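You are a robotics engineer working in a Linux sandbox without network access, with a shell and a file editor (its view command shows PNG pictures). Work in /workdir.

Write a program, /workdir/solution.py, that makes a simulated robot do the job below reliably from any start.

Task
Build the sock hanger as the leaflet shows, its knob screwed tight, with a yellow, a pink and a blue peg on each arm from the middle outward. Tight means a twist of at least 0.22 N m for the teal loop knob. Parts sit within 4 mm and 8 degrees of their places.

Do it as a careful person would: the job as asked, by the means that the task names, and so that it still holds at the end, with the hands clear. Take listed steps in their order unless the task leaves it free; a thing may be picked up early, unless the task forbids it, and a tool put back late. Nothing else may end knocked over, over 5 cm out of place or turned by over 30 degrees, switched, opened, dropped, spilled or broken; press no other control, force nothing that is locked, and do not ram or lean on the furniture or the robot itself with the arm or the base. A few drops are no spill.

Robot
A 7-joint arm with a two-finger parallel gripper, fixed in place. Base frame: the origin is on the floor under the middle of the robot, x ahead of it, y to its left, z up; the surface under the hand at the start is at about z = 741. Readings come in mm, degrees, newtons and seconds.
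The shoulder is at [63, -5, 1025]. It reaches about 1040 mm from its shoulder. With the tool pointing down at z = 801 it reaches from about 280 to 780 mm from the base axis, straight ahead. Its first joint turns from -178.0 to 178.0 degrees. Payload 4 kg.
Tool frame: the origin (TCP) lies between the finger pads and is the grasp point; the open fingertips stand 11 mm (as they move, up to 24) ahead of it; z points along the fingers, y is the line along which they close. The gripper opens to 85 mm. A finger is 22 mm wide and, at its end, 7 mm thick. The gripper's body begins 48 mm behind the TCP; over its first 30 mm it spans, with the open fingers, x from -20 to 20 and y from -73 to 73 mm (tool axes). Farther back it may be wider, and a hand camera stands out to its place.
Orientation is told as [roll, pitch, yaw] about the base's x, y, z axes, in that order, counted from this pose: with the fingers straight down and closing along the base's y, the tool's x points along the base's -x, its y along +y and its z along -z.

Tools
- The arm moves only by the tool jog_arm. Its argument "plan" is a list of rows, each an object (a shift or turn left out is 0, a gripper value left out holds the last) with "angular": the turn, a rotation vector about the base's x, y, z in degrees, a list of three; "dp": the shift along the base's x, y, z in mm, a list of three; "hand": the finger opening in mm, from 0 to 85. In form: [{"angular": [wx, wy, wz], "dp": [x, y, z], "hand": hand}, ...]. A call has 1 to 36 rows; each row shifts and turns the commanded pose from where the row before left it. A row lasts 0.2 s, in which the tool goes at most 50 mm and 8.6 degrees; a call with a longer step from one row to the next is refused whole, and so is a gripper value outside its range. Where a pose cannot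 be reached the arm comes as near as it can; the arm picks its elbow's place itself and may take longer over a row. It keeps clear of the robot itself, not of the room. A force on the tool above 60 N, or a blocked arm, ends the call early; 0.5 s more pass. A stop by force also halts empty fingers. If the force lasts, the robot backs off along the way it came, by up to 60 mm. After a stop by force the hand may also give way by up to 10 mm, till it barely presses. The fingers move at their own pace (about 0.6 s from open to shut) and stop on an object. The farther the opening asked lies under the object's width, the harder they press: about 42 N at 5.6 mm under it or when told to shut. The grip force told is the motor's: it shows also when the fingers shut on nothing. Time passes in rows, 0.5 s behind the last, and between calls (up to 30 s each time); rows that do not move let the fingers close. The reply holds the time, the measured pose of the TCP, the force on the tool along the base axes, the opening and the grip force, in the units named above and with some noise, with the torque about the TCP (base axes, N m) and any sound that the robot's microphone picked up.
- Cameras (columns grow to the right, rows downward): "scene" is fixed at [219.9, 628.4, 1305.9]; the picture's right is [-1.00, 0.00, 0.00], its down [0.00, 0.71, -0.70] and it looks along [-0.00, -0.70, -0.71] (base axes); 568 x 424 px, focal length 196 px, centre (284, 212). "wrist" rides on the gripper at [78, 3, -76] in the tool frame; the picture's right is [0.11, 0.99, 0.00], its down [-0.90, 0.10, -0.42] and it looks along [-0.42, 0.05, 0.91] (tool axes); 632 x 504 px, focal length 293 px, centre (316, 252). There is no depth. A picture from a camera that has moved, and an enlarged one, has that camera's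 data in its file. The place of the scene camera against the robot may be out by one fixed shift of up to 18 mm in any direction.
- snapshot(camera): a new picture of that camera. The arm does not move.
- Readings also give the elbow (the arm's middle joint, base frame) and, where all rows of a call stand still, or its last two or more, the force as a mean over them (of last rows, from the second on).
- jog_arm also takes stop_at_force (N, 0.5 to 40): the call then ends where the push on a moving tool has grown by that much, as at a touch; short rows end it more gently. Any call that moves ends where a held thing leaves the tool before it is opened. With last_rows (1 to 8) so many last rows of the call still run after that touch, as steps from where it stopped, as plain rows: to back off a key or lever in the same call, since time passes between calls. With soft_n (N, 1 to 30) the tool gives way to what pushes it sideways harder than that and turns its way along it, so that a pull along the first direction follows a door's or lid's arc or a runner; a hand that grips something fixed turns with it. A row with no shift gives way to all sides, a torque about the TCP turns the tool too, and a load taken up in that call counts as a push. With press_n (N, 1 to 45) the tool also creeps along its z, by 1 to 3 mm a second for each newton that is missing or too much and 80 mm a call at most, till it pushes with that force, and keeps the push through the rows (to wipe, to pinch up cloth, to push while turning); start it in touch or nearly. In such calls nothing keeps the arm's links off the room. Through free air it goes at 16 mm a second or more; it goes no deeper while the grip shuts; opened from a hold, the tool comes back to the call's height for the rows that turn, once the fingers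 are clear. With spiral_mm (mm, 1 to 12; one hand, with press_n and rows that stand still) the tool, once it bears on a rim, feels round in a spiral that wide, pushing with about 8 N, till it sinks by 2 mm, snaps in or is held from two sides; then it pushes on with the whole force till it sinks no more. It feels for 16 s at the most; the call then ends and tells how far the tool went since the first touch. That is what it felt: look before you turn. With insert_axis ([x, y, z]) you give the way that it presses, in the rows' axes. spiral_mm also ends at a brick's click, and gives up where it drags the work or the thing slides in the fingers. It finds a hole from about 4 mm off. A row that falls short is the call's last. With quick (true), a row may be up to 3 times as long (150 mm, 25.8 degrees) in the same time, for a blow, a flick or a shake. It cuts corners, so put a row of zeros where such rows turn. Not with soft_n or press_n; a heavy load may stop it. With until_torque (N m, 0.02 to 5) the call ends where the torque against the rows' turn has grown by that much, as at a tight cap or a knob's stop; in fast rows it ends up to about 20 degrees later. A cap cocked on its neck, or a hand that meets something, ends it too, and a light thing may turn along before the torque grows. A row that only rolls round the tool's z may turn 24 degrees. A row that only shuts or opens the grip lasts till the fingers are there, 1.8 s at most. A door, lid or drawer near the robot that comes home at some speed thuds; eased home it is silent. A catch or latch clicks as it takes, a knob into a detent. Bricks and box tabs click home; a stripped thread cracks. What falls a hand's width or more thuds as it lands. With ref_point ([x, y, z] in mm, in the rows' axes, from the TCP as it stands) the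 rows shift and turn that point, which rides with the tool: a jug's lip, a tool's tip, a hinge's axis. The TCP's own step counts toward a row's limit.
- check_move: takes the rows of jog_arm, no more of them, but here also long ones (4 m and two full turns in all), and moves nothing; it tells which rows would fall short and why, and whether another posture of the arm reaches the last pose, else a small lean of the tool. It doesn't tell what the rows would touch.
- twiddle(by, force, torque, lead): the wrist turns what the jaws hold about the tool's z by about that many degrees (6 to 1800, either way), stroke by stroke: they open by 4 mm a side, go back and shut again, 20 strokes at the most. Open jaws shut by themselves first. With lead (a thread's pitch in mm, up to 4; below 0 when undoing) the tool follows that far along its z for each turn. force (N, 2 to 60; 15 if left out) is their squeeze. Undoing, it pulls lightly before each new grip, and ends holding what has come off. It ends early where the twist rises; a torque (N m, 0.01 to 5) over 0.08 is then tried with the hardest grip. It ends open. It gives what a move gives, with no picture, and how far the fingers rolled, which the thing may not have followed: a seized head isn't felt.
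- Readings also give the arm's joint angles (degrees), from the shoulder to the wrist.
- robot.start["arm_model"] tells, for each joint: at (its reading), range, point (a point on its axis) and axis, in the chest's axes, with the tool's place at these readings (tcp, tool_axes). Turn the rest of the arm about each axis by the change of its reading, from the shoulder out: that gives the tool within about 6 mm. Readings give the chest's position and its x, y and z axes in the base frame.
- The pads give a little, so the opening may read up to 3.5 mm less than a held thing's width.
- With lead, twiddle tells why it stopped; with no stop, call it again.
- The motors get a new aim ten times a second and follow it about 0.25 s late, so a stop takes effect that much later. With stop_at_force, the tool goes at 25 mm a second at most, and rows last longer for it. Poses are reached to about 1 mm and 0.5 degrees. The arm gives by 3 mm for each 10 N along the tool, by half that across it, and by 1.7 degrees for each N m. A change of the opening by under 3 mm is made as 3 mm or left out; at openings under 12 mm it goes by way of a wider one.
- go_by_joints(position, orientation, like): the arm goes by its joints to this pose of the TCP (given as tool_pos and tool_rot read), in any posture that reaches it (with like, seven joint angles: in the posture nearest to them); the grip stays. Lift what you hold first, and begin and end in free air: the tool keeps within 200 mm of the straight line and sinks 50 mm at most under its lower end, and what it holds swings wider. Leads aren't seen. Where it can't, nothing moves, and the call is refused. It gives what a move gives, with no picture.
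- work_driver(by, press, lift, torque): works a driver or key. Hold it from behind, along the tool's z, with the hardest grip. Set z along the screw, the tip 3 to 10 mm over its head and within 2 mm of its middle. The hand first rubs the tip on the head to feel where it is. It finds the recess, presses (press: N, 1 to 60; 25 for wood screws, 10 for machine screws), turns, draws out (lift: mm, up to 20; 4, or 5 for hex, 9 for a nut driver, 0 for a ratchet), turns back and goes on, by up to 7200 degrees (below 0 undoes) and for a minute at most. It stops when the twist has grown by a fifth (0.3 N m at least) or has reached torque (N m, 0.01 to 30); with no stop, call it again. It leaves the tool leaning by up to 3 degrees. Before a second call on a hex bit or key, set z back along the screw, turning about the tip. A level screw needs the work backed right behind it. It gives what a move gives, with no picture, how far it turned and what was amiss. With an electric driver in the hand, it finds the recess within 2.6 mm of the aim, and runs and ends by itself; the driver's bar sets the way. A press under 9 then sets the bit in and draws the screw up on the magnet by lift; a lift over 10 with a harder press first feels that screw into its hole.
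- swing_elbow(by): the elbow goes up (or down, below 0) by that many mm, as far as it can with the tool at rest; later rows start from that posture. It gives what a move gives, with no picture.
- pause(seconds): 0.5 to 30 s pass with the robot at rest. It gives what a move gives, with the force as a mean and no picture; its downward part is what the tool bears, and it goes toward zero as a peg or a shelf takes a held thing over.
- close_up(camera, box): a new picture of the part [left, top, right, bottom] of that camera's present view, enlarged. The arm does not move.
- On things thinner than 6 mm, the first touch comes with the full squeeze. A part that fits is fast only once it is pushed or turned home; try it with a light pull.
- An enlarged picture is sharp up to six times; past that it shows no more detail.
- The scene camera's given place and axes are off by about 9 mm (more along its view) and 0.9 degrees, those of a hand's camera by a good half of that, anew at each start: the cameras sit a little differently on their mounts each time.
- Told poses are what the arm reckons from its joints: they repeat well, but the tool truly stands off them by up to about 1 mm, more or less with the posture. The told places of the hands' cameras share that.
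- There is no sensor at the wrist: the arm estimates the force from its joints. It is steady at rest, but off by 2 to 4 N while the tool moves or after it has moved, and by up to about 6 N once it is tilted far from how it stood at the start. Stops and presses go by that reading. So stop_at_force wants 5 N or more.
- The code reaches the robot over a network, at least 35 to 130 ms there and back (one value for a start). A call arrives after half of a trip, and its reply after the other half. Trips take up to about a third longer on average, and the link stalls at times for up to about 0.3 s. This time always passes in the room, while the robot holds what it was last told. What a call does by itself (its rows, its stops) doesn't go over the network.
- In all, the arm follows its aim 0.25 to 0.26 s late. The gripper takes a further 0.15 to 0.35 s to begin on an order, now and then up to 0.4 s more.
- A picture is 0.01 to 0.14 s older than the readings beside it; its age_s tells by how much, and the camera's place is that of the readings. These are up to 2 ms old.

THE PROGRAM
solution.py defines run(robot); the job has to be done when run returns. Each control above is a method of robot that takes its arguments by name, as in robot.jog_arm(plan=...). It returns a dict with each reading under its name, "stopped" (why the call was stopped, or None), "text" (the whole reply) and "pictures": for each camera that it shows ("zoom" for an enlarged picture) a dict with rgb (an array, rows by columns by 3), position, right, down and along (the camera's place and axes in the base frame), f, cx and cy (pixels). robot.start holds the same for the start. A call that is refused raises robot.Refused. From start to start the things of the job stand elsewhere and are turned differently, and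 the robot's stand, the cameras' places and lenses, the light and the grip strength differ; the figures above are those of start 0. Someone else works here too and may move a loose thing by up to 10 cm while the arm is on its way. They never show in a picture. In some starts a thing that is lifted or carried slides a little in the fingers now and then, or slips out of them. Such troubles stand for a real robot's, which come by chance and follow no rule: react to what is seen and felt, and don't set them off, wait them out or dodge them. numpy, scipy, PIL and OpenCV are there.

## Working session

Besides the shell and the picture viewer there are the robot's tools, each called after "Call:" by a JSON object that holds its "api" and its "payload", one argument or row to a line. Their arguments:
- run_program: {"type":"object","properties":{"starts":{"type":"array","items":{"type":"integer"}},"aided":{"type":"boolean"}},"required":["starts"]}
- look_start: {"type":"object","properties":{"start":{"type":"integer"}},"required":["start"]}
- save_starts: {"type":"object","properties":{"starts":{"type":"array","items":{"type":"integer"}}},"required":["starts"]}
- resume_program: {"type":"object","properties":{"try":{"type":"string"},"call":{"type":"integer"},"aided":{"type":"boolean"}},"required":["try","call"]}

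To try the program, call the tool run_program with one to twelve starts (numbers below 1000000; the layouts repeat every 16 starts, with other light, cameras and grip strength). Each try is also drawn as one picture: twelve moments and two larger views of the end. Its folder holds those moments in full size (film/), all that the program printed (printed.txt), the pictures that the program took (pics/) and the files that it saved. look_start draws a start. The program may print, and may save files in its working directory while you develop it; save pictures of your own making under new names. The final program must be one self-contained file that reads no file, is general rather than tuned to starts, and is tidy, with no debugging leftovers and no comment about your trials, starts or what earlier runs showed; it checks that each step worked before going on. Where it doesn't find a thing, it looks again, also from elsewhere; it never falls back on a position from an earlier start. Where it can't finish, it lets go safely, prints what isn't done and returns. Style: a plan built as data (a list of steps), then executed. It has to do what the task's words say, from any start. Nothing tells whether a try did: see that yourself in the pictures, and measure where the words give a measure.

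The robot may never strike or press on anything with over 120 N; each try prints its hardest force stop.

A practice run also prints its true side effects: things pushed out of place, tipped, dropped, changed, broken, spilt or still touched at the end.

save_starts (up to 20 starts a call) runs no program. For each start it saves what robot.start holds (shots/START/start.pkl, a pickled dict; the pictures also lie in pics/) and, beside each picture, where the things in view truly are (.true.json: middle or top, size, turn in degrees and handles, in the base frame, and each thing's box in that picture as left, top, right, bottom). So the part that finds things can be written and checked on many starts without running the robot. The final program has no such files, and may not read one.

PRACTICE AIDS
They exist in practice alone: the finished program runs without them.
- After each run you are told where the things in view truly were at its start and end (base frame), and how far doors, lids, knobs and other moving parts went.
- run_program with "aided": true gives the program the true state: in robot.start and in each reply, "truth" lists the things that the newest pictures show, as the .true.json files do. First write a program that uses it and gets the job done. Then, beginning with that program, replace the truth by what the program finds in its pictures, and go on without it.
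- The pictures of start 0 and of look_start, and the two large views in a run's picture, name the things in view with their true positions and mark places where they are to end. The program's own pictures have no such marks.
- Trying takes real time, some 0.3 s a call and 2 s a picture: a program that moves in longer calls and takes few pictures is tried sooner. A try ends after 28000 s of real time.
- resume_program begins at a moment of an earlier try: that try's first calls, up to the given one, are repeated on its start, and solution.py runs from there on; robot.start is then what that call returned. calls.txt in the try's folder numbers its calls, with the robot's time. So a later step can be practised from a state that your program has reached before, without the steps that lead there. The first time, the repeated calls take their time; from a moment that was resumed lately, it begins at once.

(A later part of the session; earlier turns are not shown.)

```bash
cd /workdir && cat src/00_head.py src/10_shapes.py src/15_kinds.py
```

```text
"""Builds the standing sock hanger: four arms, the cover, the knob, then twelve pegs.

Every thing is a union of convex solids. Its pose comes from fitting that model's edges to
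pictures of the wrist camera, which is first calibrated on the hub. The same models serve to
choose grips that are in reach and clear of the surroundings. Lengths are mm, angles degrees.
"""
import contextlib
import copy
import functools
import itertools
from dataclasses import dataclass, field

import cv2
import numpy as np
from scipy.optimize import least_squares
from scipy.spatial import ConvexHull
from scipy.spatial.transform import Rotation

UP = np.array([0.0, 0.0, 1.0])
DOWN = np.diag([-1.0, 1.0, -1.0, 1.0])
ROUGH_TABLE = 741.0


class Trouble(Exception):
    """A step did not work out."""


# ---------------------------------------------------------------- poses

def pose(rotation=np.eye(3), place=(0, 0, 0)):
    frame = np.eye(4)
    frame[:3, :3] = rotation
    frame[:3, 3] = place
    return frame


def shift(x=0.0, y=0.0, z=0.0):
    return pose(place=(x, y, z))


def turn(x=0.0, y=0.0, z=0.0):
    return pose(cv2.Rodrigues(np.radians([x, y, z], dtype=float))[0])


def inverse(frame):
    return np.linalg.inv(frame)


def carry(frame, points):
    return np.asarray(points, float) @ frame[:3, :3].T + frame[:3, 3]


def unit(vectors):
    return vectors / (np.linalg.norm(vectors, axis=-1, keepdims=True) + 1e-12)


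def turn_between(start, end):
    """The rotation vector, in base axes, that takes one frame's axes to the other's."""
    return Rotation.from_matrix(end[:3, :3] @ start[:3, :3].T).as_rotvec(degrees=True)


def gap(start, end):
    """Distance and angle between two frames."""
    return np.linalg.norm(end[:3, 3] - start[:3, 3]), np.linalg.norm(turn_between(start, end))


def angle(a, b):
    return np.degrees(np.arccos(np.clip(unit(a) @ unit(b), -1, 1)))


def swing(a, b):
    """The shortest rotation that takes direction a to direction b."""
    return turn(*(unit(np.cross(a, b)) * angle(a, b)))


def bearing(vector):
    return np.degrees(np.arctan2(vector[1], vector[0]))


def wrap(degrees):
    return (degrees + 180) % 360 - 180
# ---------------------------------------------------------------- shapes

ROOMY = 25.0


class Solid:
    """The convex hull of some points."""

    def __init__(self, points):
        self.hull = hull = ConvexHull(points)
        self.points = hull.points[hull.vertices]
        self.planes = hull.equations[np.unique(hull.equations.round(3), axis=0, return_index=True)[1]]
        self.middle = (self.points.min(0) + self.points.max(0)) / 2
        self.radius = np.linalg.norm(self.points - self.middle, axis=1).max()

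    def creases(self):
        """The two ends of every edge."""
        hull = self.hull
        for face, corner in np.argwhere(hull.neighbors > np.arange(len(hull.neighbors))[:, None]):
            if hull.equations[face, :3] @ hull.equations[hull.neighbors[face, corner], :3] < 0.999:
                yield hull.points[np.delete(hull.simplices[face], corner)]

    def distance(self, points):
        """A lower bound of each point's distance; negative inside."""
        return (points @ self.planes[:, :3].T + self.planes[:, 3]).max(1)

    def crossed(self, eye, points, margin, beyond=1.0):
        """Which sight lines from the eye to the points pass through the solid grown by margin."""
        rays = points - eye
        aside = np.linalg.norm(np.cross(unit(rays), self.middle - eye), axis=1)
        near = aside < self.radius + 2 * abs(margin)
        if near.any():
            room = margin - self.planes[:, :3] @ eye - self.planes[:, 3]
            speed = rays[near] @ self.planes[:, :3].T + 1e-12
            enter = np.where(speed < 0, room / speed, 0).max(1)
            leave = np.where(speed > 0, room / speed, beyond).min(1)
            near[near] = np.maximum(enter, 0) < np.minimum(leave, beyond)
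        return near


@dataclass
class Rim:
    """A sharp border, given anticlockwise about z, of a face that looks along +z or -z."""
    corners: np.ndarray
    facing: int = 1
    hole: bool = True


@dataclass
class Shape:
    """Solids whose outline is fitted, rims of its faces, and solids that only take up room.

    If distinct, each solid's outline also counts where another of them lies behind it.
    """
    colour: str
    solids: list
    rims: list = field(default_factory=list)
    extras: list = field(default_factory=list)
    distinct: bool = False

    @property
    def bulk(self):
        return self.solids + self.extras

    def points(self):
        return np.vstack([solid.points for solid in self.solids])

    def middle(self):
        return (self.points.min(0) + self.points.max(0)) / 2

    def wire(self):
        """Points along all edges."""
        return thinned(np.vstack([solid.points for solid in self.bulk]
                                 + [np.linspace(a, b, int(np.linalg.norm(b - a) / 4) + 2)
                                    for solid in self.bulk for a, b in solid.creases()]), 4)

    def core(self):
        """Points well inside."""
        return thinned(np.vstack([0.25 * solid.middle + 0.75 * np.linspace(a, b, 9)
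                                  for solid in self.solids for a, b in solid.creases()]), 4)

    def bounds(self):
        return self.wire.min(0), self.wire.max(0)

    def case(self):
        return box(*zip(*self.bounds))

    def distance(self, points):
        """How near the nearest of the points comes, up to ROOMY; negative inside."""
        low, high = self.bounds
        points = points[np.all((points > low - ROOMY) & (points < high + ROOMY), axis=1)]
        return min([ROOMY] + [solid.distance(points).min() for solid in self.bulk if len(points)])


def thinned(points, spacing):
    return points[np.unique((points / spacing).round(), axis=0, return_index=True)[1]]


def circle(radius, z, count=32):
    around = np.linspace(0, 2 * np.pi, count, endpoint=False)
    return np.c_[radius * np.cos(around), radius * np.sin(around), np.full(count, z)]


def rectangle(length, width, z, x=0.0, rounding=0.0):
    corners = []
    for quarter, (sx, sy) in enumerate(((1, 1), (-1, 1), (-1, -1), (1, -1))):
        for a in np.radians(90 * quarter + np.linspace(0, 90, 4 if rounding else 1)):
            corners.append((x + sx * (length / 2 - rounding) + rounding * np.cos(a),
                            sy * (width / 2 - rounding) + rounding * np.sin(a), z))
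    return np.array(corners)


def box(xs, ys, zs):
    return Solid(np.array(list(itertools.product(xs, ys, zs)), float))


HUB_RADIUS, HUB_DEPTH, HUB_HEIGHT = 38.27, 27.2, 159.8
FOOT_RADIUS, FOOT_HEIGHT, POLE_RADIUS = 72.3, 11.1, 13.0
STUD_RADIUS, STUD_HEIGHT = 3.0, 34.3
SOCKET_OFFSET, SOCKET_LENGTH, SOCKET_WIDTH = 23.1, 14.37, 16.31
BAR_START, BAR_END, BAR_WIDTH, BAR_HEIGHT, BAR_ROUNDING = -9.1, 144.9, 25.1, 11.4, 4.8
TENON_LENGTH, TENON_WIDTH, TENON_DEPTH, TENON_CHAMFER = 13.5, 15.4, 23.1, 1.9
SLOT_FIRST, SLOT_PITCH, SLOT_LENGTH, SLOT_WIDTH = 49.25, 38.65, 10.9, 15.7
COVER_RADIUS, COVER_HEIGHT, COVER_HOLE = 27.5, 8.5, 5.55
KNOB_RADIUS, KNOB_HEIGHT, KNOB_CHAMFER, KNOB_LEAD_IN = 16.4, 21.0, 1.8, 8.0
LOOP_RADIUS, LOOP_WIRE, LOOP_HEIGHT = 11.4, 2.85, 30.8
HEAD_THICKNESS, HEAD_WIDTH, HEAD_HEIGHT, HEAD_ROUNDING = 11.55, 24.1, 13.5, 2.0
SHANK_THICKNESS, SHANK_WIDTH, SHANK_LENGTH = 9.4, 14.0, 50.0
WAIST_WIDTH, WAIST_DEPTH, JAW_WIDTH, JAW_DEPTH, TIP_WIDTH = 10.2, 29.3, 11.4, 43.0, 6.0
MAT_LENGTH, MAT_WIDTH, MAT_BORDER, MAT_HEIGHT = 246.0, 198.0, 4.0, 10.0
WALL_NEAR, WALL_FAR, WALL_WIDTH, WALL_HEIGHT = -84.6, 26.0, 7.5, 26.5
RAIL_PITCH, RAIL_WIDTH, RAIL_HEIGHT, PEG_PITCH = 81.8, 27.0, 57.6, 48.4
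LEAFLET_WIDTH, LEAFLET_HEIGHT, LEAFLET_LEAN = 430.0, 305.0, 30.0


def hull_of(scale, *rings):
    return Solid(scale * np.vstack(rings))


def stand_shape(scale):
    socket = scale * rectangle(SOCKET_LENGTH, SOCKET_WIDTH, 0, SOCKET_OFFSET)
    return Shape(
        "white",
        [hull_of(scale, circle(HUB_RADIUS, 0, 48), circle(HUB_RADIUS, -HUB_DEPTH, 48))],
        [Rim(carry(turn(z=90 * side), socket)) for side in range(4)],
        [hull_of(scale, circle(STUD_RADIUS + 1, 0.5, 8), circle(STUD_RADIUS + 1, STUD_HEIGHT, 8)),
         hull_of(scale, circle(POLE_RADIUS, -HUB_DEPTH - 1, 8), circle(POLE_RADIUS, -HUB_HEIGHT, 8))])


def foot_shape(scale):
    return Shape("white", [hull_of(scale, circle(FOOT_RADIUS, FOOT_HEIGHT, 48), circle(FOOT_RADIUS - 9, 0, 12))])


def arm_shape(scale):
    length, middle = BAR_END - BAR_START, (BAR_END + BAR_START) / 2
    bar = [rectangle(length, BAR_WIDTH, z, middle, BAR_ROUNDING) for z in (0, BAR_HEIGHT)]
    tenon = [rectangle(TENON_LENGTH - 2 * cut, TENON_WIDTH - 2 * cut, z)
             for cut, z in ((0, 1), (0, TENON_CHAMFER - TENON_DEPTH), (TENON_CHAMFER, -TENON_DEPTH))]
    slots = [Rim(scale * rectangle(SLOT_LENGTH, SLOT_WIDTH, z, SLOT_FIRST + SLOT_PITCH * slot), facing)
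             for slot in range(3) for z, facing in ((BAR_HEIGHT, 1), (0, -1))]
    return Shape("teal", [hull_of(scale, *bar), hull_of(scale, *tenon)],
                 slots + [Rim(scale * bar[1], hole=False)])


def cover_shape(scale):
    disc = [circle(COVER_RADIUS, z, 48) for z in (0, COVER_HEIGHT)]
    return Shape("white", [hull_of(scale, *disc)],
                 [Rim(scale * circle(COVER_HOLE, COVER_HEIGHT, 16)), Rim(scale * disc[1], hole=False)])


def knob_shape(scale):
    body = hull_of(scale, circle(KNOB_RADIUS, 0), circle(KNOB_RADIUS, KNOB_HEIGHT - KNOB_CHAMFER),
                   circle(KNOB_RADIUS - KNOB_CHAMFER, KNOB_HEIGHT))
    wire = circle(LOOP_WIRE, 0, 10) + (LOOP_RADIUS, 0, 0)
    cuts = [carry(shift(z=LOOP_HEIGHT) @ turn(y=a), wire) for a in range(0, 361, 20)]
    return Shape("teal", [body] + [hull_of(scale, *pair) for pair in zip(cuts, cuts[1:])])


def peg_shape(scale, colour):
    head = []
    for a in np.radians((0, 30, 60, 85)):
        inset, rise = HEAD_ROUNDING * (1 - np.cos(a)), HEAD_ROUNDING * (1 - np.sin(a))
        head += [rectangle(HEAD_THICKNESS - 2 * inset, HEAD_WIDTH - 2 * inset, z, 0, HEAD_ROUNDING - inset)
                 for z in (rise, HEAD_HEIGHT - rise)]
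    neck, waist, jaw, tip = (rectangle(SHANK_THICKNESS, width, -depth) for width, depth in (
        (SHANK_WIDTH, -1), (WAIST_WIDTH, WAIST_DEPTH), (JAW_WIDTH, JAW_DEPTH), (TIP_WIDTH, SHANK_LENGTH)))
    return Shape(colour, [hull_of(scale, *head), hull_of(scale, neck, waist - UP / 2),
                          hull_of(scale, waist + UP / 2, jaw, tip)], distinct=True)


def mat_shape(scale, bars, width, height):
    """A dark mat on its board, with wooden bars across it."""
    def block(length, breadth, x, low, high):
        return hull_of(scale, rectangle(length, breadth, low, x), rectangle(length, breadth, high, x))

    return Shape("dark", [block(MAT_LENGTH, MAT_WIDTH, 0, -0.1, 0)],
                 [Rim(scale * rectangle(width, MAT_WIDTH, height, x)) for x in bars],
                 [block(width - 0.4, MAT_WIDTH - 0.4, x, 0, height - 0.2) for x in bars]
                 + [block(MAT_LENGTH + 2 * MAT_BORDER, MAT_WIDTH + 2 * MAT_BORDER, 0, -MAT_HEIGHT, -0.3)])


def tray_shape(scale):
    return mat_shape(scale, (WALL_NEAR, WALL_FAR), WALL_WIDTH, WALL_HEIGHT)


def rack_shape(scale):
    return mat_shape(scale, (-RAIL_PITCH, 0, RAIL_PITCH), RAIL_WIDTH, RAIL_HEIGHT)


def leaflet_shape():
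    """A board that leans back toward +x."""
    board = box((0, 2), (-LEAFLET_WIDTH / 2, LEAFLET_WIDTH / 2), (0, LEAFLET_HEIGHT))
    return Shape("white", [Solid(carry(turn(y=LEAFLET_LEAN), board.points))])


@dataclass(eq=False)
class Thing:
    """A shape at a pose in the base frame."""
    kind: str
    shape: Shape
    frame: np.ndarray
    quality: float = 1.0

    @property
    def middle(self):
        return carry(self.frame, self.shape.middle)

    @property
    def points(self):
        return carry(self.frame, self.shape.points)

    @property
    def bottom(self):
        return carry(self.frame, self.shape.wire)[:, 2].min()

    @property
    def radius(self):
        return np.linalg.norm(self.shape.points - self.shape.middle, axis=1).max()

    def at(self, frame, quality=1.0):
        return Thing(self.kind, self.shape, frame, quality)

    def clearance(self, other):
        relative = inverse(self.frame) @ other.frame
        corners = carry(relative, other.shape.case.points)
        low, high = self.shape.bounds
        if max(*(low - corners.max(0)), *(corners.min(0) - high)) > ROOMY:
            return ROOMY
        return min(self.shape.distance(carry(relative, other.shape.wire)),
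                   other.shape.distance(carry(inverse(relative), self.shape.wire)))

    def hides(self, eye, points, margin, beyond=1.0):
        back = inverse(self.frame)
        eye, points = carry(back, eye), carry(back, points)
        hidden = self.shape.case.crossed(eye, points, 2 * margin, beyond)
        if hidden.any():
            hidden[hidden] = np.any([solid.crossed(eye, points[hidden], margin, beyond) for solid in self.shape.bulk], 0)
        return hidden


def best(things):
    return max(things, key=lambda thing: thing.quality)


def fingertip(opening):
    """How far the fingertips stand ahead of the TCP; they swing on a parallel linkage."""
    return np.sqrt(57.2 ** 2 - (min(opening, 85) / 2 - 5.5) ** 2) - 33.2


@functools.cache
def finger_shape(opening):
    half, tip = opening / 2, fingertip(opening)
    solids = []
    for side in (-1, 1):
        link = [(x, side * y, z) for x in (-19, 19)
                for y, z in ((half + 2, tip - 46), (half + 28, tip - 46), (half / 4 + 64, -72), (5, -70))]
        solids += [box((-11, 11), (side * half, side * (half + 7)), (tip - 38, tip)),
                   box((-8, 8), (side * (half + 6), side * (half + 14)), (tip - 50, tip - 7)),
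                   Solid(np.array(link))]
    return Shape("black", solids)


@functools.cache
def hand_shape(opening):
    """The fingers and, with room to spare, the gripper's body, the wrist and the cameras."""
    body = [box((-23, 23), (-48, 48), (-80, -46)), hull_of(1, circle(52, -72, 12), circle(58, -365, 12)),
            box((-68, -30), (-24, 24), (-120, -64)), box((56, 110), (-26, 26), (-118, -60)),
            box((40, 88), (-54, 54), (-176, -119))]
    return Shape("black", finger_shape(opening).solids, extras=body)


def hand_at(frame, opening):
    return Thing("hand", hand_shape(round(min(opening, 85))), frame)
# ---------------------------------------------------------------- the kit

PEGS = ("yellow peg", "pink peg", "blue peg")


@dataclass(eq=False)
class Grip:
    """The tool's frame in a part's frame."""
    frame: np.ndarray
    width: float
    cost: float


def grips(floor, width, tilts, cost=0.0, cants=(0,)):
    """Grips from above that close along the y of the frame floor and reach down to its origin.

    A tilt is a lean about the closing line, a cant a lean across it.
    """
    found = []
    for tilt, cant, flip in itertools.product(tilts, cants, (0, 180)):
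        corner = 11 * np.sin(np.radians(tilt))
        frame = (floor @ turn(x=cant) @ shift(corner, 0, abs(corner)) @ turn(y=-tilt) @ turn(z=flip) @ DOWN
                 @ shift(z=-fingertip(width)))
        found.append(Grip(frame, width, cost + (tilt / 45) ** 2 + abs(cant) / 10))
    return found


@dataclass
class Kind:
    """A sort of thing.

    Each rest is a way it may lie, with the height of its middle over the table; twins are
    poses that look much the same, and spins the turns about its z that change nothing.
    A kind that is a push fit has pushes: ways for the shut fingers to bear on its top.
    """
    shape: Shape
    rests: list
    yaw_step: int
    twins: list = field(default_factory=list)
    spins: tuple = (0,)
    grips: list = field(default_factory=list)
    pushes: list = field(default_factory=list)


def kinds_of(scale):
    both_ways, steep, all_round = (0, -12, 12, -24, 24, -35, 35, -45, 45), (35, 45, 53), tuple(range(0, 360, 15))
    bar = shift(scale * (BAR_START + BAR_END) / 2, 0, scale * BAR_HEIGHT / 2)
    arm_grips, cover_grips, knob_grips = [], [], []
    for x in (32, 45, 60, 80, 105):
        cost = abs(x - 45) / 60
        arm_grips += grips(shift(x, 0, -3), scale * BAR_WIDTH, both_ways, cost, (0, -10, 10, -18, 18))
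        for side in (-90, 90):
            edgewise = shift(x, 0, scale * BAR_HEIGHT / 2) @ turn(x=side) @ shift(z=-6)
            arm_grips += grips(edgewise, scale * BAR_HEIGHT, both_ways, cost + 1)
    for spin in all_round:
        for z, cost in ((-2, 0), (1.5, 1.5)):
            cover_grips += grips(turn(z=spin) @ shift(z=z), 2 * scale * COVER_RADIUS, (0, 12, 24, *steep), cost)
        knob_grips += grips(turn(z=spin) @ shift(z=4), 2 * scale * KNOB_RADIUS, (0, 12, 24))
        for z, cost in ((2, 0), (6, 0.5)):
            knob_grips += grips(turn(z=spin) @ shift(-5, 0, z), 2 * scale * KNOB_RADIUS, steep, cost)
    peg_grips = (grips(turn(z=90) @ shift(z=2.5), scale * HEAD_THICKNESS, both_ways)
                 + grips(shift(z=2.5), scale * HEAD_WIDTH, both_ways, 1.0))
    for spin in (0, 180):
        peg_grips += grips(turn(z=spin + 90) @ shift(-8, 0, 0), scale * HEAD_THICKNESS, steep, 2.0)
        peg_grips += grips(turn(z=spin) @ shift(-12, 0, -7.5), scale * HEAD_WIDTH, (35, 45), 2.0)
        for side, width, down in ((0, HEAD_WIDTH, 4), (90, HEAD_THICKNESS, 6)):
            lying = turn(z=spin + side) @ shift(down, 0, HEAD_HEIGHT / 2) @ turn(y=-90)
            peg_grips += grips(lying, scale * width, both_ways, 4.0)

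    kinds = {
        "tray": Kind(tray_shape(scale), [(turn(), MAT_HEIGHT)], 4, [turn(z=180)]),
        "rack": Kind(rack_shape(scale), [(turn(), MAT_HEIGHT)], 4),
        "arm": Kind(arm_shape(scale),
                    [(turn(), 30), (turn(y=12), 10), (turn(x=90), 18), (turn(x=-90), 18), (turn(x=180), 22)], 5,
                    [bar @ turn(*axis) @ inverse(bar) for axis in 180 * np.eye(3)], (0,), arm_grips),
        "cover": Kind(cover_shape(scale), [(turn(), 21), (turn(), 8)], 180, [], all_round, cover_grips),
        "knob": Kind(knob_shape(scale), [(turn(), 28)] + [(turn(y=90) @ turn(z=a), 22) for a in (0, 60, 120)], 15,
                     [turn(z=a) for a in (36, 72, 108, 144)], all_round, knob_grips)}
    pushes = [push for spin in (0, 90) for push in grips(turn(z=spin) @ shift(z=scale * HEAD_HEIGHT), 0, both_ways)]
    for name in PEGS:
        kinds[name] = Kind(peg_shape(scale, name.split()[0]), [(turn(y=90), 10)], 10, [turn(z=90)], (0, 180),
                           peg_grips, pushes)
    return kinds
```

```bash
cd /workdir && cat src/20_vision.py src/25_search.py src/30_scene.py
```

```text
# ---------------------------------------------------------------- pictures and model fitting

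# Hue in degrees, its tolerance, and the saturations between which a colour starts to count.
COLOURS = {"teal": (176, 24, 0.14, 0.32), "blue": (223, 20, 0.12, 0.30), "pink": (336, 24, 0.10, 0.24)}


def likeness(rgb, colour, rare=False):
    """How well each pixel of an image agrees with a part's colour, from 0 to 1.

    Wood can be nearly yellow, so where that colour should be rare it has to stand out.
    """
    hue, saturation, value = cv2.split(cv2.cvtColor(np.asarray(rgb, np.float32), cv2.COLOR_RGB2HSV))
    if colour == "white":
        return np.clip((0.36 - saturation) / 0.16, 0, 1) * np.clip((value - 70) / 70, 0, 1)
    if colour == "dark":
        return np.clip((32 - saturation * (value + 40)) / 12, 0, 1) * np.clip((170 - value) / 40, 0, 1)
    if colour == "yellow":
        depth = saturation * hue * (np.abs(hue - 50) < 16)
        return np.clip((depth - max(20, np.percentile(depth, 92) if rare else 0)) / 6, 0, 1)
    centre, width, dull, vivid = COLOURS[colour]
    return (np.clip(2.5 - 2 * np.abs(wrap(hue - centre)) / width, 0, 1)
            * np.clip((saturation - dull) / (vivid - dull), 0, 1) * np.clip((value - 10) / 15, 0, 1))


class View:
    """A picture with its pinhole camera; fix corrects the camera's told pose."""

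    def __init__(self, picture, fix=np.eye(4), balance=(1, 1, 1)):
        left, _, right = np.linalg.svd(np.stack([picture[key] for key in ("right", "down", "along")], 1))
        self.told = pose(left @ right, picture["position"])
        self.raw = np.asarray(picture["rgb"], np.float32)
        self.size = np.array(self.raw.shape[1::-1])
        self.focus = picture["f"]
        self.centre = np.array([picture["cx"], picture["cy"]]) - 0.5
        self.tool = None
        self.blockers = []
        self.correct(fix, balance)

    def correct(self, fix, balance):
        self.frame, self.rgb, self.blurs = self.told @ fix, self.raw * np.float32(balance), {}

    @property
    def eye(self):
        return self.frame[:3, 3]

    def project(self, points, frame=None):
        local = carry(inverse(self.frame if frame is None else frame), points)
        return self.focus * local[..., :2] / np.maximum(local[..., 2:], 1) + self.centre

    def inside(self, pixels, border=3):
        return np.all((pixels > border) & (pixels < self.size - 1 - border), axis=-1)

    def rays(self, pixels):
        flat = (np.asarray(pixels, float) - self.centre) / self.focus
        return np.concatenate([flat, np.ones_like(flat[..., :1])], -1) @ self.frame[:3, :3].T

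    def on_level(self, pixels, z):
        rays = self.rays(pixels)
        return self.eye + rays * (z - self.eye[2]) / np.minimum(rays[..., 2:], -1e-3)

    def sample(self, pixels, blur=1):
        if blur not in self.blurs:
            self.blurs[blur] = cv2.GaussianBlur(self.rgb, (0, 0), blur)
        return cv2.remap(self.blurs[blur], np.asarray(pixels, np.float32), None, cv2.INTER_LINEAR,
                         borderMode=cv2.BORDER_REPLICATE)

    def shows(self, points, others=(), margin=1.0):
        """Which points lie in the picture with nothing known in front of them."""
        seen = self.inside(self.project(points))
        for thing in itertools.chain(self.blockers, others):
            seen &= ~thing.hides(self.eye, points, margin)
        return seen


def colours_at(points, views, others=()):
    """The colours of those points that the views show."""
    return np.vstack([view.sample(view.project(points)[None])[0][view.shows(points, others)] for view in views])


def along_loop(corners, spacing):
    """Evenly spaced points of a closed polygon, and its direction at each."""
    sides = np.roll(corners, -1, 0) - corners
    lengths = np.linalg.norm(sides, axis=1) + 1e-9
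    ends = np.cumsum(lengths)
    count = max(8, int(ends[-1] / spacing))
    walked = (np.arange(count) + 0.5) * ends[-1] / count
    side = np.searchsorted(ends, walked)
    return corners[side] + sides[side] * (1 - (ends[side] - walked) / lengths[side])[:, None], unit(sides[side])


def contour(shape, eye, spacing):
    """The shape's edges as seen from an eye in its own frame.

    Gives points, for each the direction across its sight line that leads off the coloured
    face, and whether it belongs to the outline.
    """
    ahead = swing(UP, shape.middle - eye + 1e-6)[:3, :3]
    points, tangents, owners = [], [], []
    for number, solid in enumerate(shape.solids):
        local = (solid.points - eye) @ ahead
        order = cv2.convexHull(np.float32(1000 * local[:, :2] / np.maximum(local[:, 2:], 1)), returnPoints=False)
        loop, direction = along_loop(solid.points[order[:, 0]], spacing)
        points.append(loop)
        tangents.append(direction)
        owners.append(np.full(len(loop), number))
    for rim in shape.rims:
        if unit(eye - rim.corners.mean(0))[2] * rim.facing > 0.15:
            loop, direction = along_loop(rim.corners, spacing * (0.6 if rim.hole else 1))
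            keep = rim.hole | (np.sum(np.cross(direction, UP) * unit(eye - loop), 1) > 0.15)
            points.append(loop[keep])
            tangents.append(direction[keep] * rim.facing * (1 if rim.hole else -1))
            owners.append(np.full(keep.sum(), -1))
    points, tangents, owners = np.vstack(points), np.vstack(tangents), np.concatenate(owners)
    outline, keep = owners >= 0, np.ones(len(points), bool)
    for number, solid in enumerate(shape.solids):
        foreign = outline & (owners != number)
        keep[foreign] &= ~solid.crossed(eye, points[foreign], 0.05, beyond=1.03 if shape.distinct else 9)
        keep[~outline] &= ~solid.crossed(eye, points[~outline], -0.1)
    for solid in shape.extras:
        keep &= ~solid.crossed(eye, points, 0)
    return points[keep], unit(np.cross(tangents, points - eye))[keep], outline[keep]


@dataclass
class Edges:
    """Model points, and for each the plane through the eye in which the picture shows it."""
    points: np.ndarray
    planes: np.ndarray
    weights: np.ndarray

    def misses(self, in_camera):
        return np.sum(carry(in_camera, self.points) * self.planes, 1)


def find_edges(thing, view, reach, others=()):
    """Searches the picture, up to reach mm across the thing's contour, for its edges."""
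    eye = carry(inverse(thing.frame), view.eye)
    per_mm = view.focus / np.linalg.norm(eye - thing.shape.middle)
    points, across, outline = contour(thing.shape, eye, max(0.7, 4 / per_mm, reach / 3))
    keep = view.shows(carry(thing.frame, points), others)
    if keep.sum() < 8:
        return Edges(np.zeros((0, 3)), np.zeros((0, 3)), np.zeros(0))
    points, across, outline = points[keep], across[keep], outline[keep]
    pixels = view.project(carry(thing.frame, points))
    planes = across @ thing.frame[:3, :3].T @ view.frame[:3, :3]
    normals = unit(planes[:, :2])
    tangents = normals[:, ::-1] * (-1, 1)

    span = max(2.5, reach * per_mm)
    step = max(0.75, span / 24)
    offsets = step * np.arange(-int(span / step) - 4, int(span / step) + 5)
    line = pixels[:, None] + offsets[:, None] * normals[:, None]
    profile = np.mean([view.sample(line + side * 1.5 * tangents[:, None], 0.8 if step < 1.6 else 1.6)
                       for side in (-1, 0, 1)], axis=0)
    like = likeness(profile, thing.shape.colour)
    slope = np.linalg.norm(profile[:, 2:] - profile[:, :-2], axis=2)[:, 2:-2]
    within, without = like[:, :-8], like[:, 8:]
    if thing.shape.colour == "white":
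        light = profile.mean(2)
        darker = np.clip((light[:, :-8] - light[:, 8:]) / 10, 0.1, 1)
        within = np.maximum(within, 0.4) * np.where(outline[:, None], 1, darker)
    contrast = slope[:, 1:-1] / (slope[:, 1:-1] + 3 + 0.06 * profile[:, 4:-4].max(2))
    peak = (slope[:, 1:-1] >= slope[:, :-2]) & (slope[:, 1:-1] > slope[:, 2:])
    strength = peak * contrast * (0.1 + 0.9 * within) * np.where(outline[:, None], 1 - 0.6 * without, 1)
    best = np.argmax(strength * np.exp(-0.5 * (offsets[4:-4] / span) ** 2), 1)
    each = np.arange(len(points))
    before, top, after = (slope[each, best + k] for k in range(3))
    found = offsets[4:-4][best] + step * np.clip((before - after) / (2 * (before - 2 * top + after) - 1e-6), -1, 1)

    flat = (pixels + found[:, None] * normals - view.centre) / view.focus
    planes = unit(np.c_[normals, -np.sum(normals * flat, 1)])
    return Edges(points, planes, np.clip((strength[each, best] - 0.08) / 0.17, 0, 1))


def nudge(motion):
    return shift(*motion[:3]) @ turn(*motion[3:6])


def joint_edges(things, view, reach, others):
    """The edges of several things, in the frame of the first."""
    found = [find_edges(thing, view, reach, [other for other in (*others, *things) if other is not thing])
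             for thing in things]
    points = [carry(inverse(things[0].frame) @ thing.frame, edges.points) for thing, edges in zip(things, found)]
    return Edges(np.vstack(points), np.vstack([edges.planes for edges in found]),
                 np.concatenate([edges.weights for edges in found]))


def fit(guess, views, slack=(8, 8, 8, 10, 10, 10), reach=5.0, others=(), axes=np.eye(4), riders=()):
    """Refines the pose of a thing, and of the riders that move with it, on one or more views.

    Slack is the expected error of the guess along and about the given axes. The result's
    quality is the share of its visible contour that lies on edges of the pictures.
    """
    pivot = pose(axes[:3, :3], guess.middle)
    start = inverse(pivot) @ guess.frame
    stiffness = 1 / np.r_[slack, np.full(3 * len(views) - 3, 0.3)] ** 2
    state = np.zeros(len(stiffness))
    pixel = max(np.linalg.norm(view.eye - guess.middle) / view.focus for view in views)
    finest = max(2.0 if riders else 0.5, 2.5 * pixel)

    def frame_in(number):
        sway = state[3 + 3 * number:6 + 3 * number] if number else np.zeros(3)
        return shift(*sway) @ pivot @ nudge(state) @ start

    def things_in(number):
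        return [thing.at(frame_in(number) @ inverse(guess.frame) @ thing.frame) for thing in (guess, *riders)]

    for span in np.r_[reach, np.geomspace(max(reach, finest), finest, 3 if riders else 5)]:
        edges = [joint_edges(things_in(k), view, span, others) for k, view in enumerate(views)]
        for tolerance in span * np.array([0.6, 0.4, 0.25, 0.18]):
            normal, pull = np.diag(stiffness), stiffness * state
            for k, (view, seen) in enumerate(zip(views, edges)):
                frame = frame_in(k)
                misses = seen.misses(inverse(view.frame) @ frame)
                planes = seen.planes @ view.frame[:3, :3].T
                slopes = np.zeros((len(misses), len(state)))
                slopes[:, :3] = planes @ pivot[:3, :3]
                levers = carry(inverse(pivot) @ frame, seen.points) - state[:3]
                slopes[:, 3:6] = np.radians(np.cross(levers, slopes[:, :3]))
                if k:
                    slopes[:, 3 + 3 * k:6 + 3 * k] = planes
                weights = seen.weights / (1 + (misses / tolerance) ** 2) ** 2 / (2 * tolerance) ** 2
                normal += slopes.T @ (slopes * weights[:, None])
                pull += slopes.T @ (misses * weights)
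            state -= np.linalg.solve(normal, pull)
    hits = np.concatenate([seen.weights * (np.abs(seen.misses(inverse(view.frame) @ frame_in(k))) < 0.5 * finest)
                           for k, (view, seen) in enumerate(zip(views, edges))])
    return guess.at(frame_in(0), hits.sum() / max(len(hits), 30))


def fill(thing, views, others=()):
    """The share of the thing's visible inside that has its colour."""
    colours = colours_at(carry(thing.frame, thing.shape.core), views, others)
    return likeness(colours[None], thing.shape.colour).mean() if len(colours) > 3 else 0.0
class Chart:
    """A square of a picture redrawn as if seen from above, true at the level of its middle."""

    def __init__(self, view, middle, half, grain, others=()):
        self.view, self.middle, self.grain = view, np.asarray(middle, float), grain
        ticks = np.arange(-half, half + grain, grain)
        self.points = self.middle + np.stack(np.broadcast_arrays(ticks[None], ticks[:, None], 0.0), -1)
        self.rgb = view.sample(view.project(self.points), 0.8)
        self.seen = view.shows(self.points.reshape(-1, 3), others).reshape(self.rgb.shape[:2])

    def stencil(self, shape, frame):
        """Weights that reward the shape's silhouette and punish its holes and surround."""
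        eye = self.view.eye

        def flatten(points):
            rays = carry(frame, points) - eye
            return (eye + rays * (self.middle[2] - eye[2]) / rays[:, 2:] - self.middle)[:, :2] / self.grain

        band = max(3, int(np.ceil(5 / self.grain)))
        half = int(np.abs(flatten(shape.points)).max()) + band + 2
        body, holes = np.zeros((2, 2 * half + 1, 2 * half + 1), np.uint8)
        slant = unit(eye - self.middle) @ frame[:3, 2]
        layers = [(body, solid.points) for solid in shape.solids]
        layers += [(holes, rim.corners) for rim in shape.rims if rim.hole and rim.facing * slant > 0.6]
        for layer, points in layers:
            cv2.fillConvexPoly(layer, cv2.convexHull(np.int32(16 * (flatten(points) + half))), 1, shift=4)
        surround = cv2.dilate(body, np.ones((3, 3), np.uint8), iterations=band) & ~body
        body &= ~holes
        share = min(0.5, 3 * holes.sum() / body.sum())
        return np.float32(body / body.sum() - share * holes / max(holes.sum(), 1) - (1 - share) * surround / surround.sum())

    def in_line(self, shape, rest, point):
        """The frame rest, shifted level till the shape's middle is seen at that point of the chart."""
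        middle, ray = carry(rest, shape.middle), point - self.view.eye
        return shift(*(self.view.eye + ray * (middle[2] - self.view.eye[2]) / ray[2] - middle)) @ rest

    def spot(self, shape, rests, like, count):
        """Scores and frames, each a shifted one of rests, at which the shape best covers the map like."""
        like = np.float32(np.where(self.seen, like, 0.25))
        stencils = (self.stencil(shape, self.in_line(shape, rest, self.middle)) for rest in rests)
        scores = np.array([cv2.filter2D(like, -1, stencil, borderType=cv2.BORDER_CONSTANT) for stencil in stencils])
        top, which = scores.max(0), scores.argmax(0)
        peaks = np.argwhere((top >= cv2.dilate(top, np.ones((11, 11), np.uint8))) & (top > 0.25))
        peaks = sorted(map(tuple, peaks), key=lambda cell: -top[cell])[:count]
        return [(top[cell], self.in_line(shape, rests[which[cell]], self.points[cell])) for cell in peaks]


def spot_hub(chart, shape, level, count):
    """Frames at which the chart shows a bright disc with the hub's four dark sockets."""
    top = Shape("white", [Solid(shape.points * (1, 1, 0.01))], shape.rims)
    rests = [shift(z=level) @ turn(z=yaw) for yaw in range(0, 90, 6)]
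    return [frame for _, frame in chart.spot(top, rests, chart.rgb.min(2) / 128, count)]


def find_hub(view, middle, half):
    """The best match of the stand's hub near a point, or None."""
    shape, chart = stand_shape(1), Chart(view, middle, half, max(1, half / 130))
    hubs = [Thing("stand", shape, frame) for rise in (-20, -7, 7, 20) for frame in spot_hub(chart, shape, middle[2] + rise, 2)]
    for reach in (6, 3):
        hubs = [fit(hub, [view], (10, 10, 15, 1.5, 1.5, 8), reach) for hub in hubs]
    return best(hubs) if hubs and best(hubs).quality > 0.68 else None


def find_leaflet(views, near):
    """Tries every place behind a point of the table for a pale board with wood round its foot."""
    def border(inset):
        edge = LEAFLET_WIDTH / 2 - inset
        return ([(0, y, 2 * inset) for y in np.linspace(-195, 195, 10)]
                + [(0, y, z) for y in (-edge, edge) for z in (25, 50, 75, 100)])

    places = near + [(x, y, 0) for x in range(50, 520, 12) for y in range(-360, 360, 12)]
    dullness = [np.clip(rgb.min(2) / (rgb.max(2) + 15), 0.5, 0.8)
                for rgb in (cv2.GaussianBlur(view.rgb, (0, 0), 2) for view in views)]
    found = []
    for yaw in range(-42, 43, 3):
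        points = places[:, None] + carry(turn(z=yaw) @ turn(y=LEAFLET_LEAN), border(12) + border(-12))
        scores = 0
        for view, dull in zip(views, dullness):
            values = cv2.remap(dull, np.float32(view.project(points)), None, cv2.INTER_NEAREST, borderValue=np.nan)
            within, without = np.split(values, 2, axis=1)
            scores += np.nansum(np.clip(within - without, -0.08, 0.08), axis=1)
        found.append((scores.max(), shift(*places[scores.argmax()]) @ turn(z=yaw)))
    return best(fit(Thing("leaflet", leaflet_shape(), frame), views, (12, 12, 1, 0.3, 0.3, 3), 12)
                for _, frame in sorted(found, key=lambda entry: -entry[0])[:4])


def calibrate(sightings):
    """Solves for the camera's true seat, the kit's scale and the hub's pose.

    Each sighting is a view and the hub, of scale 1, as fitted to that view alone.
    """
    def sure_edges(view, hub):
        hub = hub.at(hub.frame @ turn(z=90 * round(turn_between(hub.frame, first)[2] / 90)))
        edges = find_edges(hub, view, 0.6)
        pixel = np.linalg.norm(view.eye - hub.middle) / view.focus
        edges.weights *= (np.abs(edges.misses(inverse(view.frame) @ hub.frame)) < 1.2 * pixel) / pixel
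        return edges

    def model(x):
        return nudge(x[:6]), shift(*x[6:9]) @ turn(z=x[9]), x[10]

    def misses(x):
        fix, hub, scale = model(x)
        sways = x[11:].reshape(-1, 3)
        terms = [x[:3] / 6, x[3:6] / 0.7, sways.ravel() / 0.3]
        for (view, _), edges, sway in zip(sightings, seen, sways):
            sized = inverse(view.told @ fix) @ shift(*sway) @ hub @ np.diag([scale, scale, scale, 1])
            terms.append(edges.weights * edges.misses(sized))
        return np.concatenate(terms)

    first = sightings[0][1].frame
    seen = [sure_edges(*sighting) for sighting in sightings]
    x = np.r_[np.zeros(6), first[:3, 3], bearing(first[:3, 0]), 1, np.zeros(3 * len(sightings))]
    x = least_squares(misses, x).x
    return *model(x), np.abs(x[11:]).max()
# ---------------------------------------------------------------- what is where

ON_TABLE = (8, 8, 1, 0.2, 0.2, 4)
HANGING = (4, 4, 0.02, 0.02, 0.02, 10)
STANDING = (5, 5, 0.02, 0.01, 0.01, 3)


def hangs(part):
    return part.kind in PEGS and part.frame[2, 2] > 0.9


class Scene:
    """The table's height, the fixtures, the loose parts and the hanger as far as it is built."""

    def __init__(self):
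        self.table = ROUGH_TABLE
        self.scale = 1.0
        self.kinds = {}
        self.fixtures = {}
        self.loose = []
        self.hanger = {}

    @property
    def stand(self):
        return self.hanger["stand"]

    def things(self, *but):
        return [thing for thing in (*self.fixtures.values(), *self.loose, *self.hanger.values()) if thing not in but]

    def clearance(self, moving, *but):
        return min([moving.bottom - self.table, ROOMY] + [thing.clearance(moving) for thing in self.things(*but)])

    def refit(self, thing, views, slack, reach=4.0, offset=(0, 0, 0)):
        """The thing as the views show it, with a quality that also counts its colour."""
        others = self.things(thing)
        seen = fit(thing.at(shift(*offset) @ thing.frame), views, slack, reach, others)
        return seen.at(seen.frame, seen.quality * min(1, 1.15 * fill(seen, views, others)))

    def locate(self, thing, views, slack, offsets):
        """Refits the thing, and if that leaves doubt, also from the offsets."""
        seen = self.refit(thing, views, slack)
        if seen.quality < 0.8 and len(offsets):
            other = best(self.refit(thing, views, slack, offset=offset) for offset in offsets)
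            return other if other.quality > seen.quality + 0.08 else seen
        return seen

    def rested(self, frame, part):
        """The frame, raised by the little that would leave the part sunk into the table or the tray."""
        supports = [self.fixtures["tray"].clearance(part.at(frame))] if "tray" in self.fixtures else []
        sunk = -min(0, part.at(frame).bottom - self.table, *supports)
        return shift(z=sunk if sunk < 4 else 0) @ frame

    def hanger_at(self, frame):
        return [thing.at(frame @ inverse(self.stand.frame) @ thing.frame) for thing in self.hanger.values()]

    def fit_hanger(self, frame, views):
        stand, *riders = self.hanger_at(frame)
        return fit(stand, views, STANDING, 5, self.things(*self.hanger.values()), riders=riders)

    def move_hanger(self, frame):
        for thing, moved in zip(self.hanger.values(), self.hanger_at(frame)):
            thing.frame = moved.frame

    def find_hanger(self, views):
        """The stand, wherever near its last place the views show it with what it carries."""
        stand, frames = self.stand, []
        bars = [Solid(carry(inverse(stand.frame) @ thing.frame, thing.shape.solids[0].points))
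                for thing in self.hanger.values() if thing.kind == "arm"]
        rests = [stand.frame @ turn(z=yaw) for yaw in range(0, 360, 4)]
        for view in views:
            chart = Chart(view, stand.frame[:3, 3], 320, 2.5)
            frames += spot_hub(chart, stand.shape, stand.frame[2, 3], 2)
            if bars:
                frames += [frame for _, frame in chart.spot(Shape("teal", bars), rests, likeness(chart.rgb, "teal"), 3)]
        found = best(self.fit_hanger(frame, views) for frame in frames + [stand.frame])
        twins = [self.fit_hanger(found.frame @ turn(z=yaw), views) for yaw in (0, 90, 180, 270)]
        return max(twins, key=lambda twin: twin.quality - gap(twin.frame, stand.frame)[1] / 1500)

    def spots(self, name, views, middle, half):
        """Guesses at things of a kind on the table, the rack or the hanger near a point, the likeliest first."""
        kind, spots = self.kinds[name], []
        floors = self.table + self.scale * np.array([0, RAIL_HEIGHT + MAT_HEIGHT, HUB_HEIGHT + BAR_HEIGHT])
        floor = floors[np.argmin(np.abs(floors + 20 - middle[2]))]
        for view in views:
            chart = Chart(view, (*middle[:2], floor + 20), half, half / 120, self.things())
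            like = likeness(chart.rgb, kind.shape.colour, rare=True)
            for (lie, height), first in itertools.product(kind.rests, (0, 180)):
                rests = [shift(z=floor + height) @ turn(z=yaw) @ lie @ shift(*-kind.shape.middle)
                         for yaw in range(first, first + 180, kind.yaw_step)]
                spots += chart.spot(kind.shape, rests, like, 5)
        return [Thing(name, kind.shape, frame, score) for score, frame in sorted(spots, key=lambda spot: -spot[0])]

    def find(self, name, views, middle, half, slack=(6, 6, 10, 8, 8, 8)):
        """The things of a kind, not known so far, that the views show near a point; the surest first."""
        def settled(guess):
            thing = self.refit(self.refit(guess, views, slack, 5), views, slack, 3)
            odd = thing.frame[2, 2] < -0.7 or thing.bottom < self.table - 5
            return thing.at(thing.frame, thing.quality * (0.8 if odd else 1))

        def covers(front, thing):
            core = carry(thing.frame, thing.shape.core)
            return np.mean([front.hides(view.eye, core, 2, beyond=9) for view in views]) > 0.45

        tried, found = [], []
        for guess in self.spots(name, views, middle, half):
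            if sum(covers(thing, guess) * (1 + 4 * (thing.quality > 0.75)) for thing in tried) < 8:
                tried.append(settled(guess))
        for thing in sorted(tried, key=lambda thing: -thing.quality):
            if thing.quality > 0.3 and not any(covers(better, thing) for better in found):
                twins = [settled(thing.at(thing.frame @ twin)) for twin in self.kinds[name].twins]
                found.append(best([thing] + twins))
        return sorted(found, key=lambda thing: -thing.quality)

    def mats(self, name, views, middle, half):
        return [fit(guess, views, ON_TABLE, 8, self.things()) for guess in self.spots(name, views, middle, half)]

    def hooks(self, rack):
        """The frames in which pegs hang in the rack."""
        return [rack.frame @ shift(*self.scale * np.array([rail * RAIL_PITCH, place * PEG_PITCH, RAIL_HEIGHT])) @ turn(z=90)
                for rail in (-1, 0, 1) for place in (-1.5, -0.5, 0.5, 1.5)]

    def pegs_on(self, rack, views):
        """The pegs that the views show hanging in the rack."""
        pegs, others = [], self.things(*self.loose) + [rack]
        for frame in self.hooks(rack):
            colours = colours_at(carry(frame, rectangle(3, 12, HEAD_HEIGHT - 2)), views, others)
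            for name in PEGS:
                shape = self.kinds[name].shape
                if len(colours) and likeness(colours[None], shape.colour).mean() > 0.45:
                    pegs.append(Thing(name, shape, frame))
        return pegs
```

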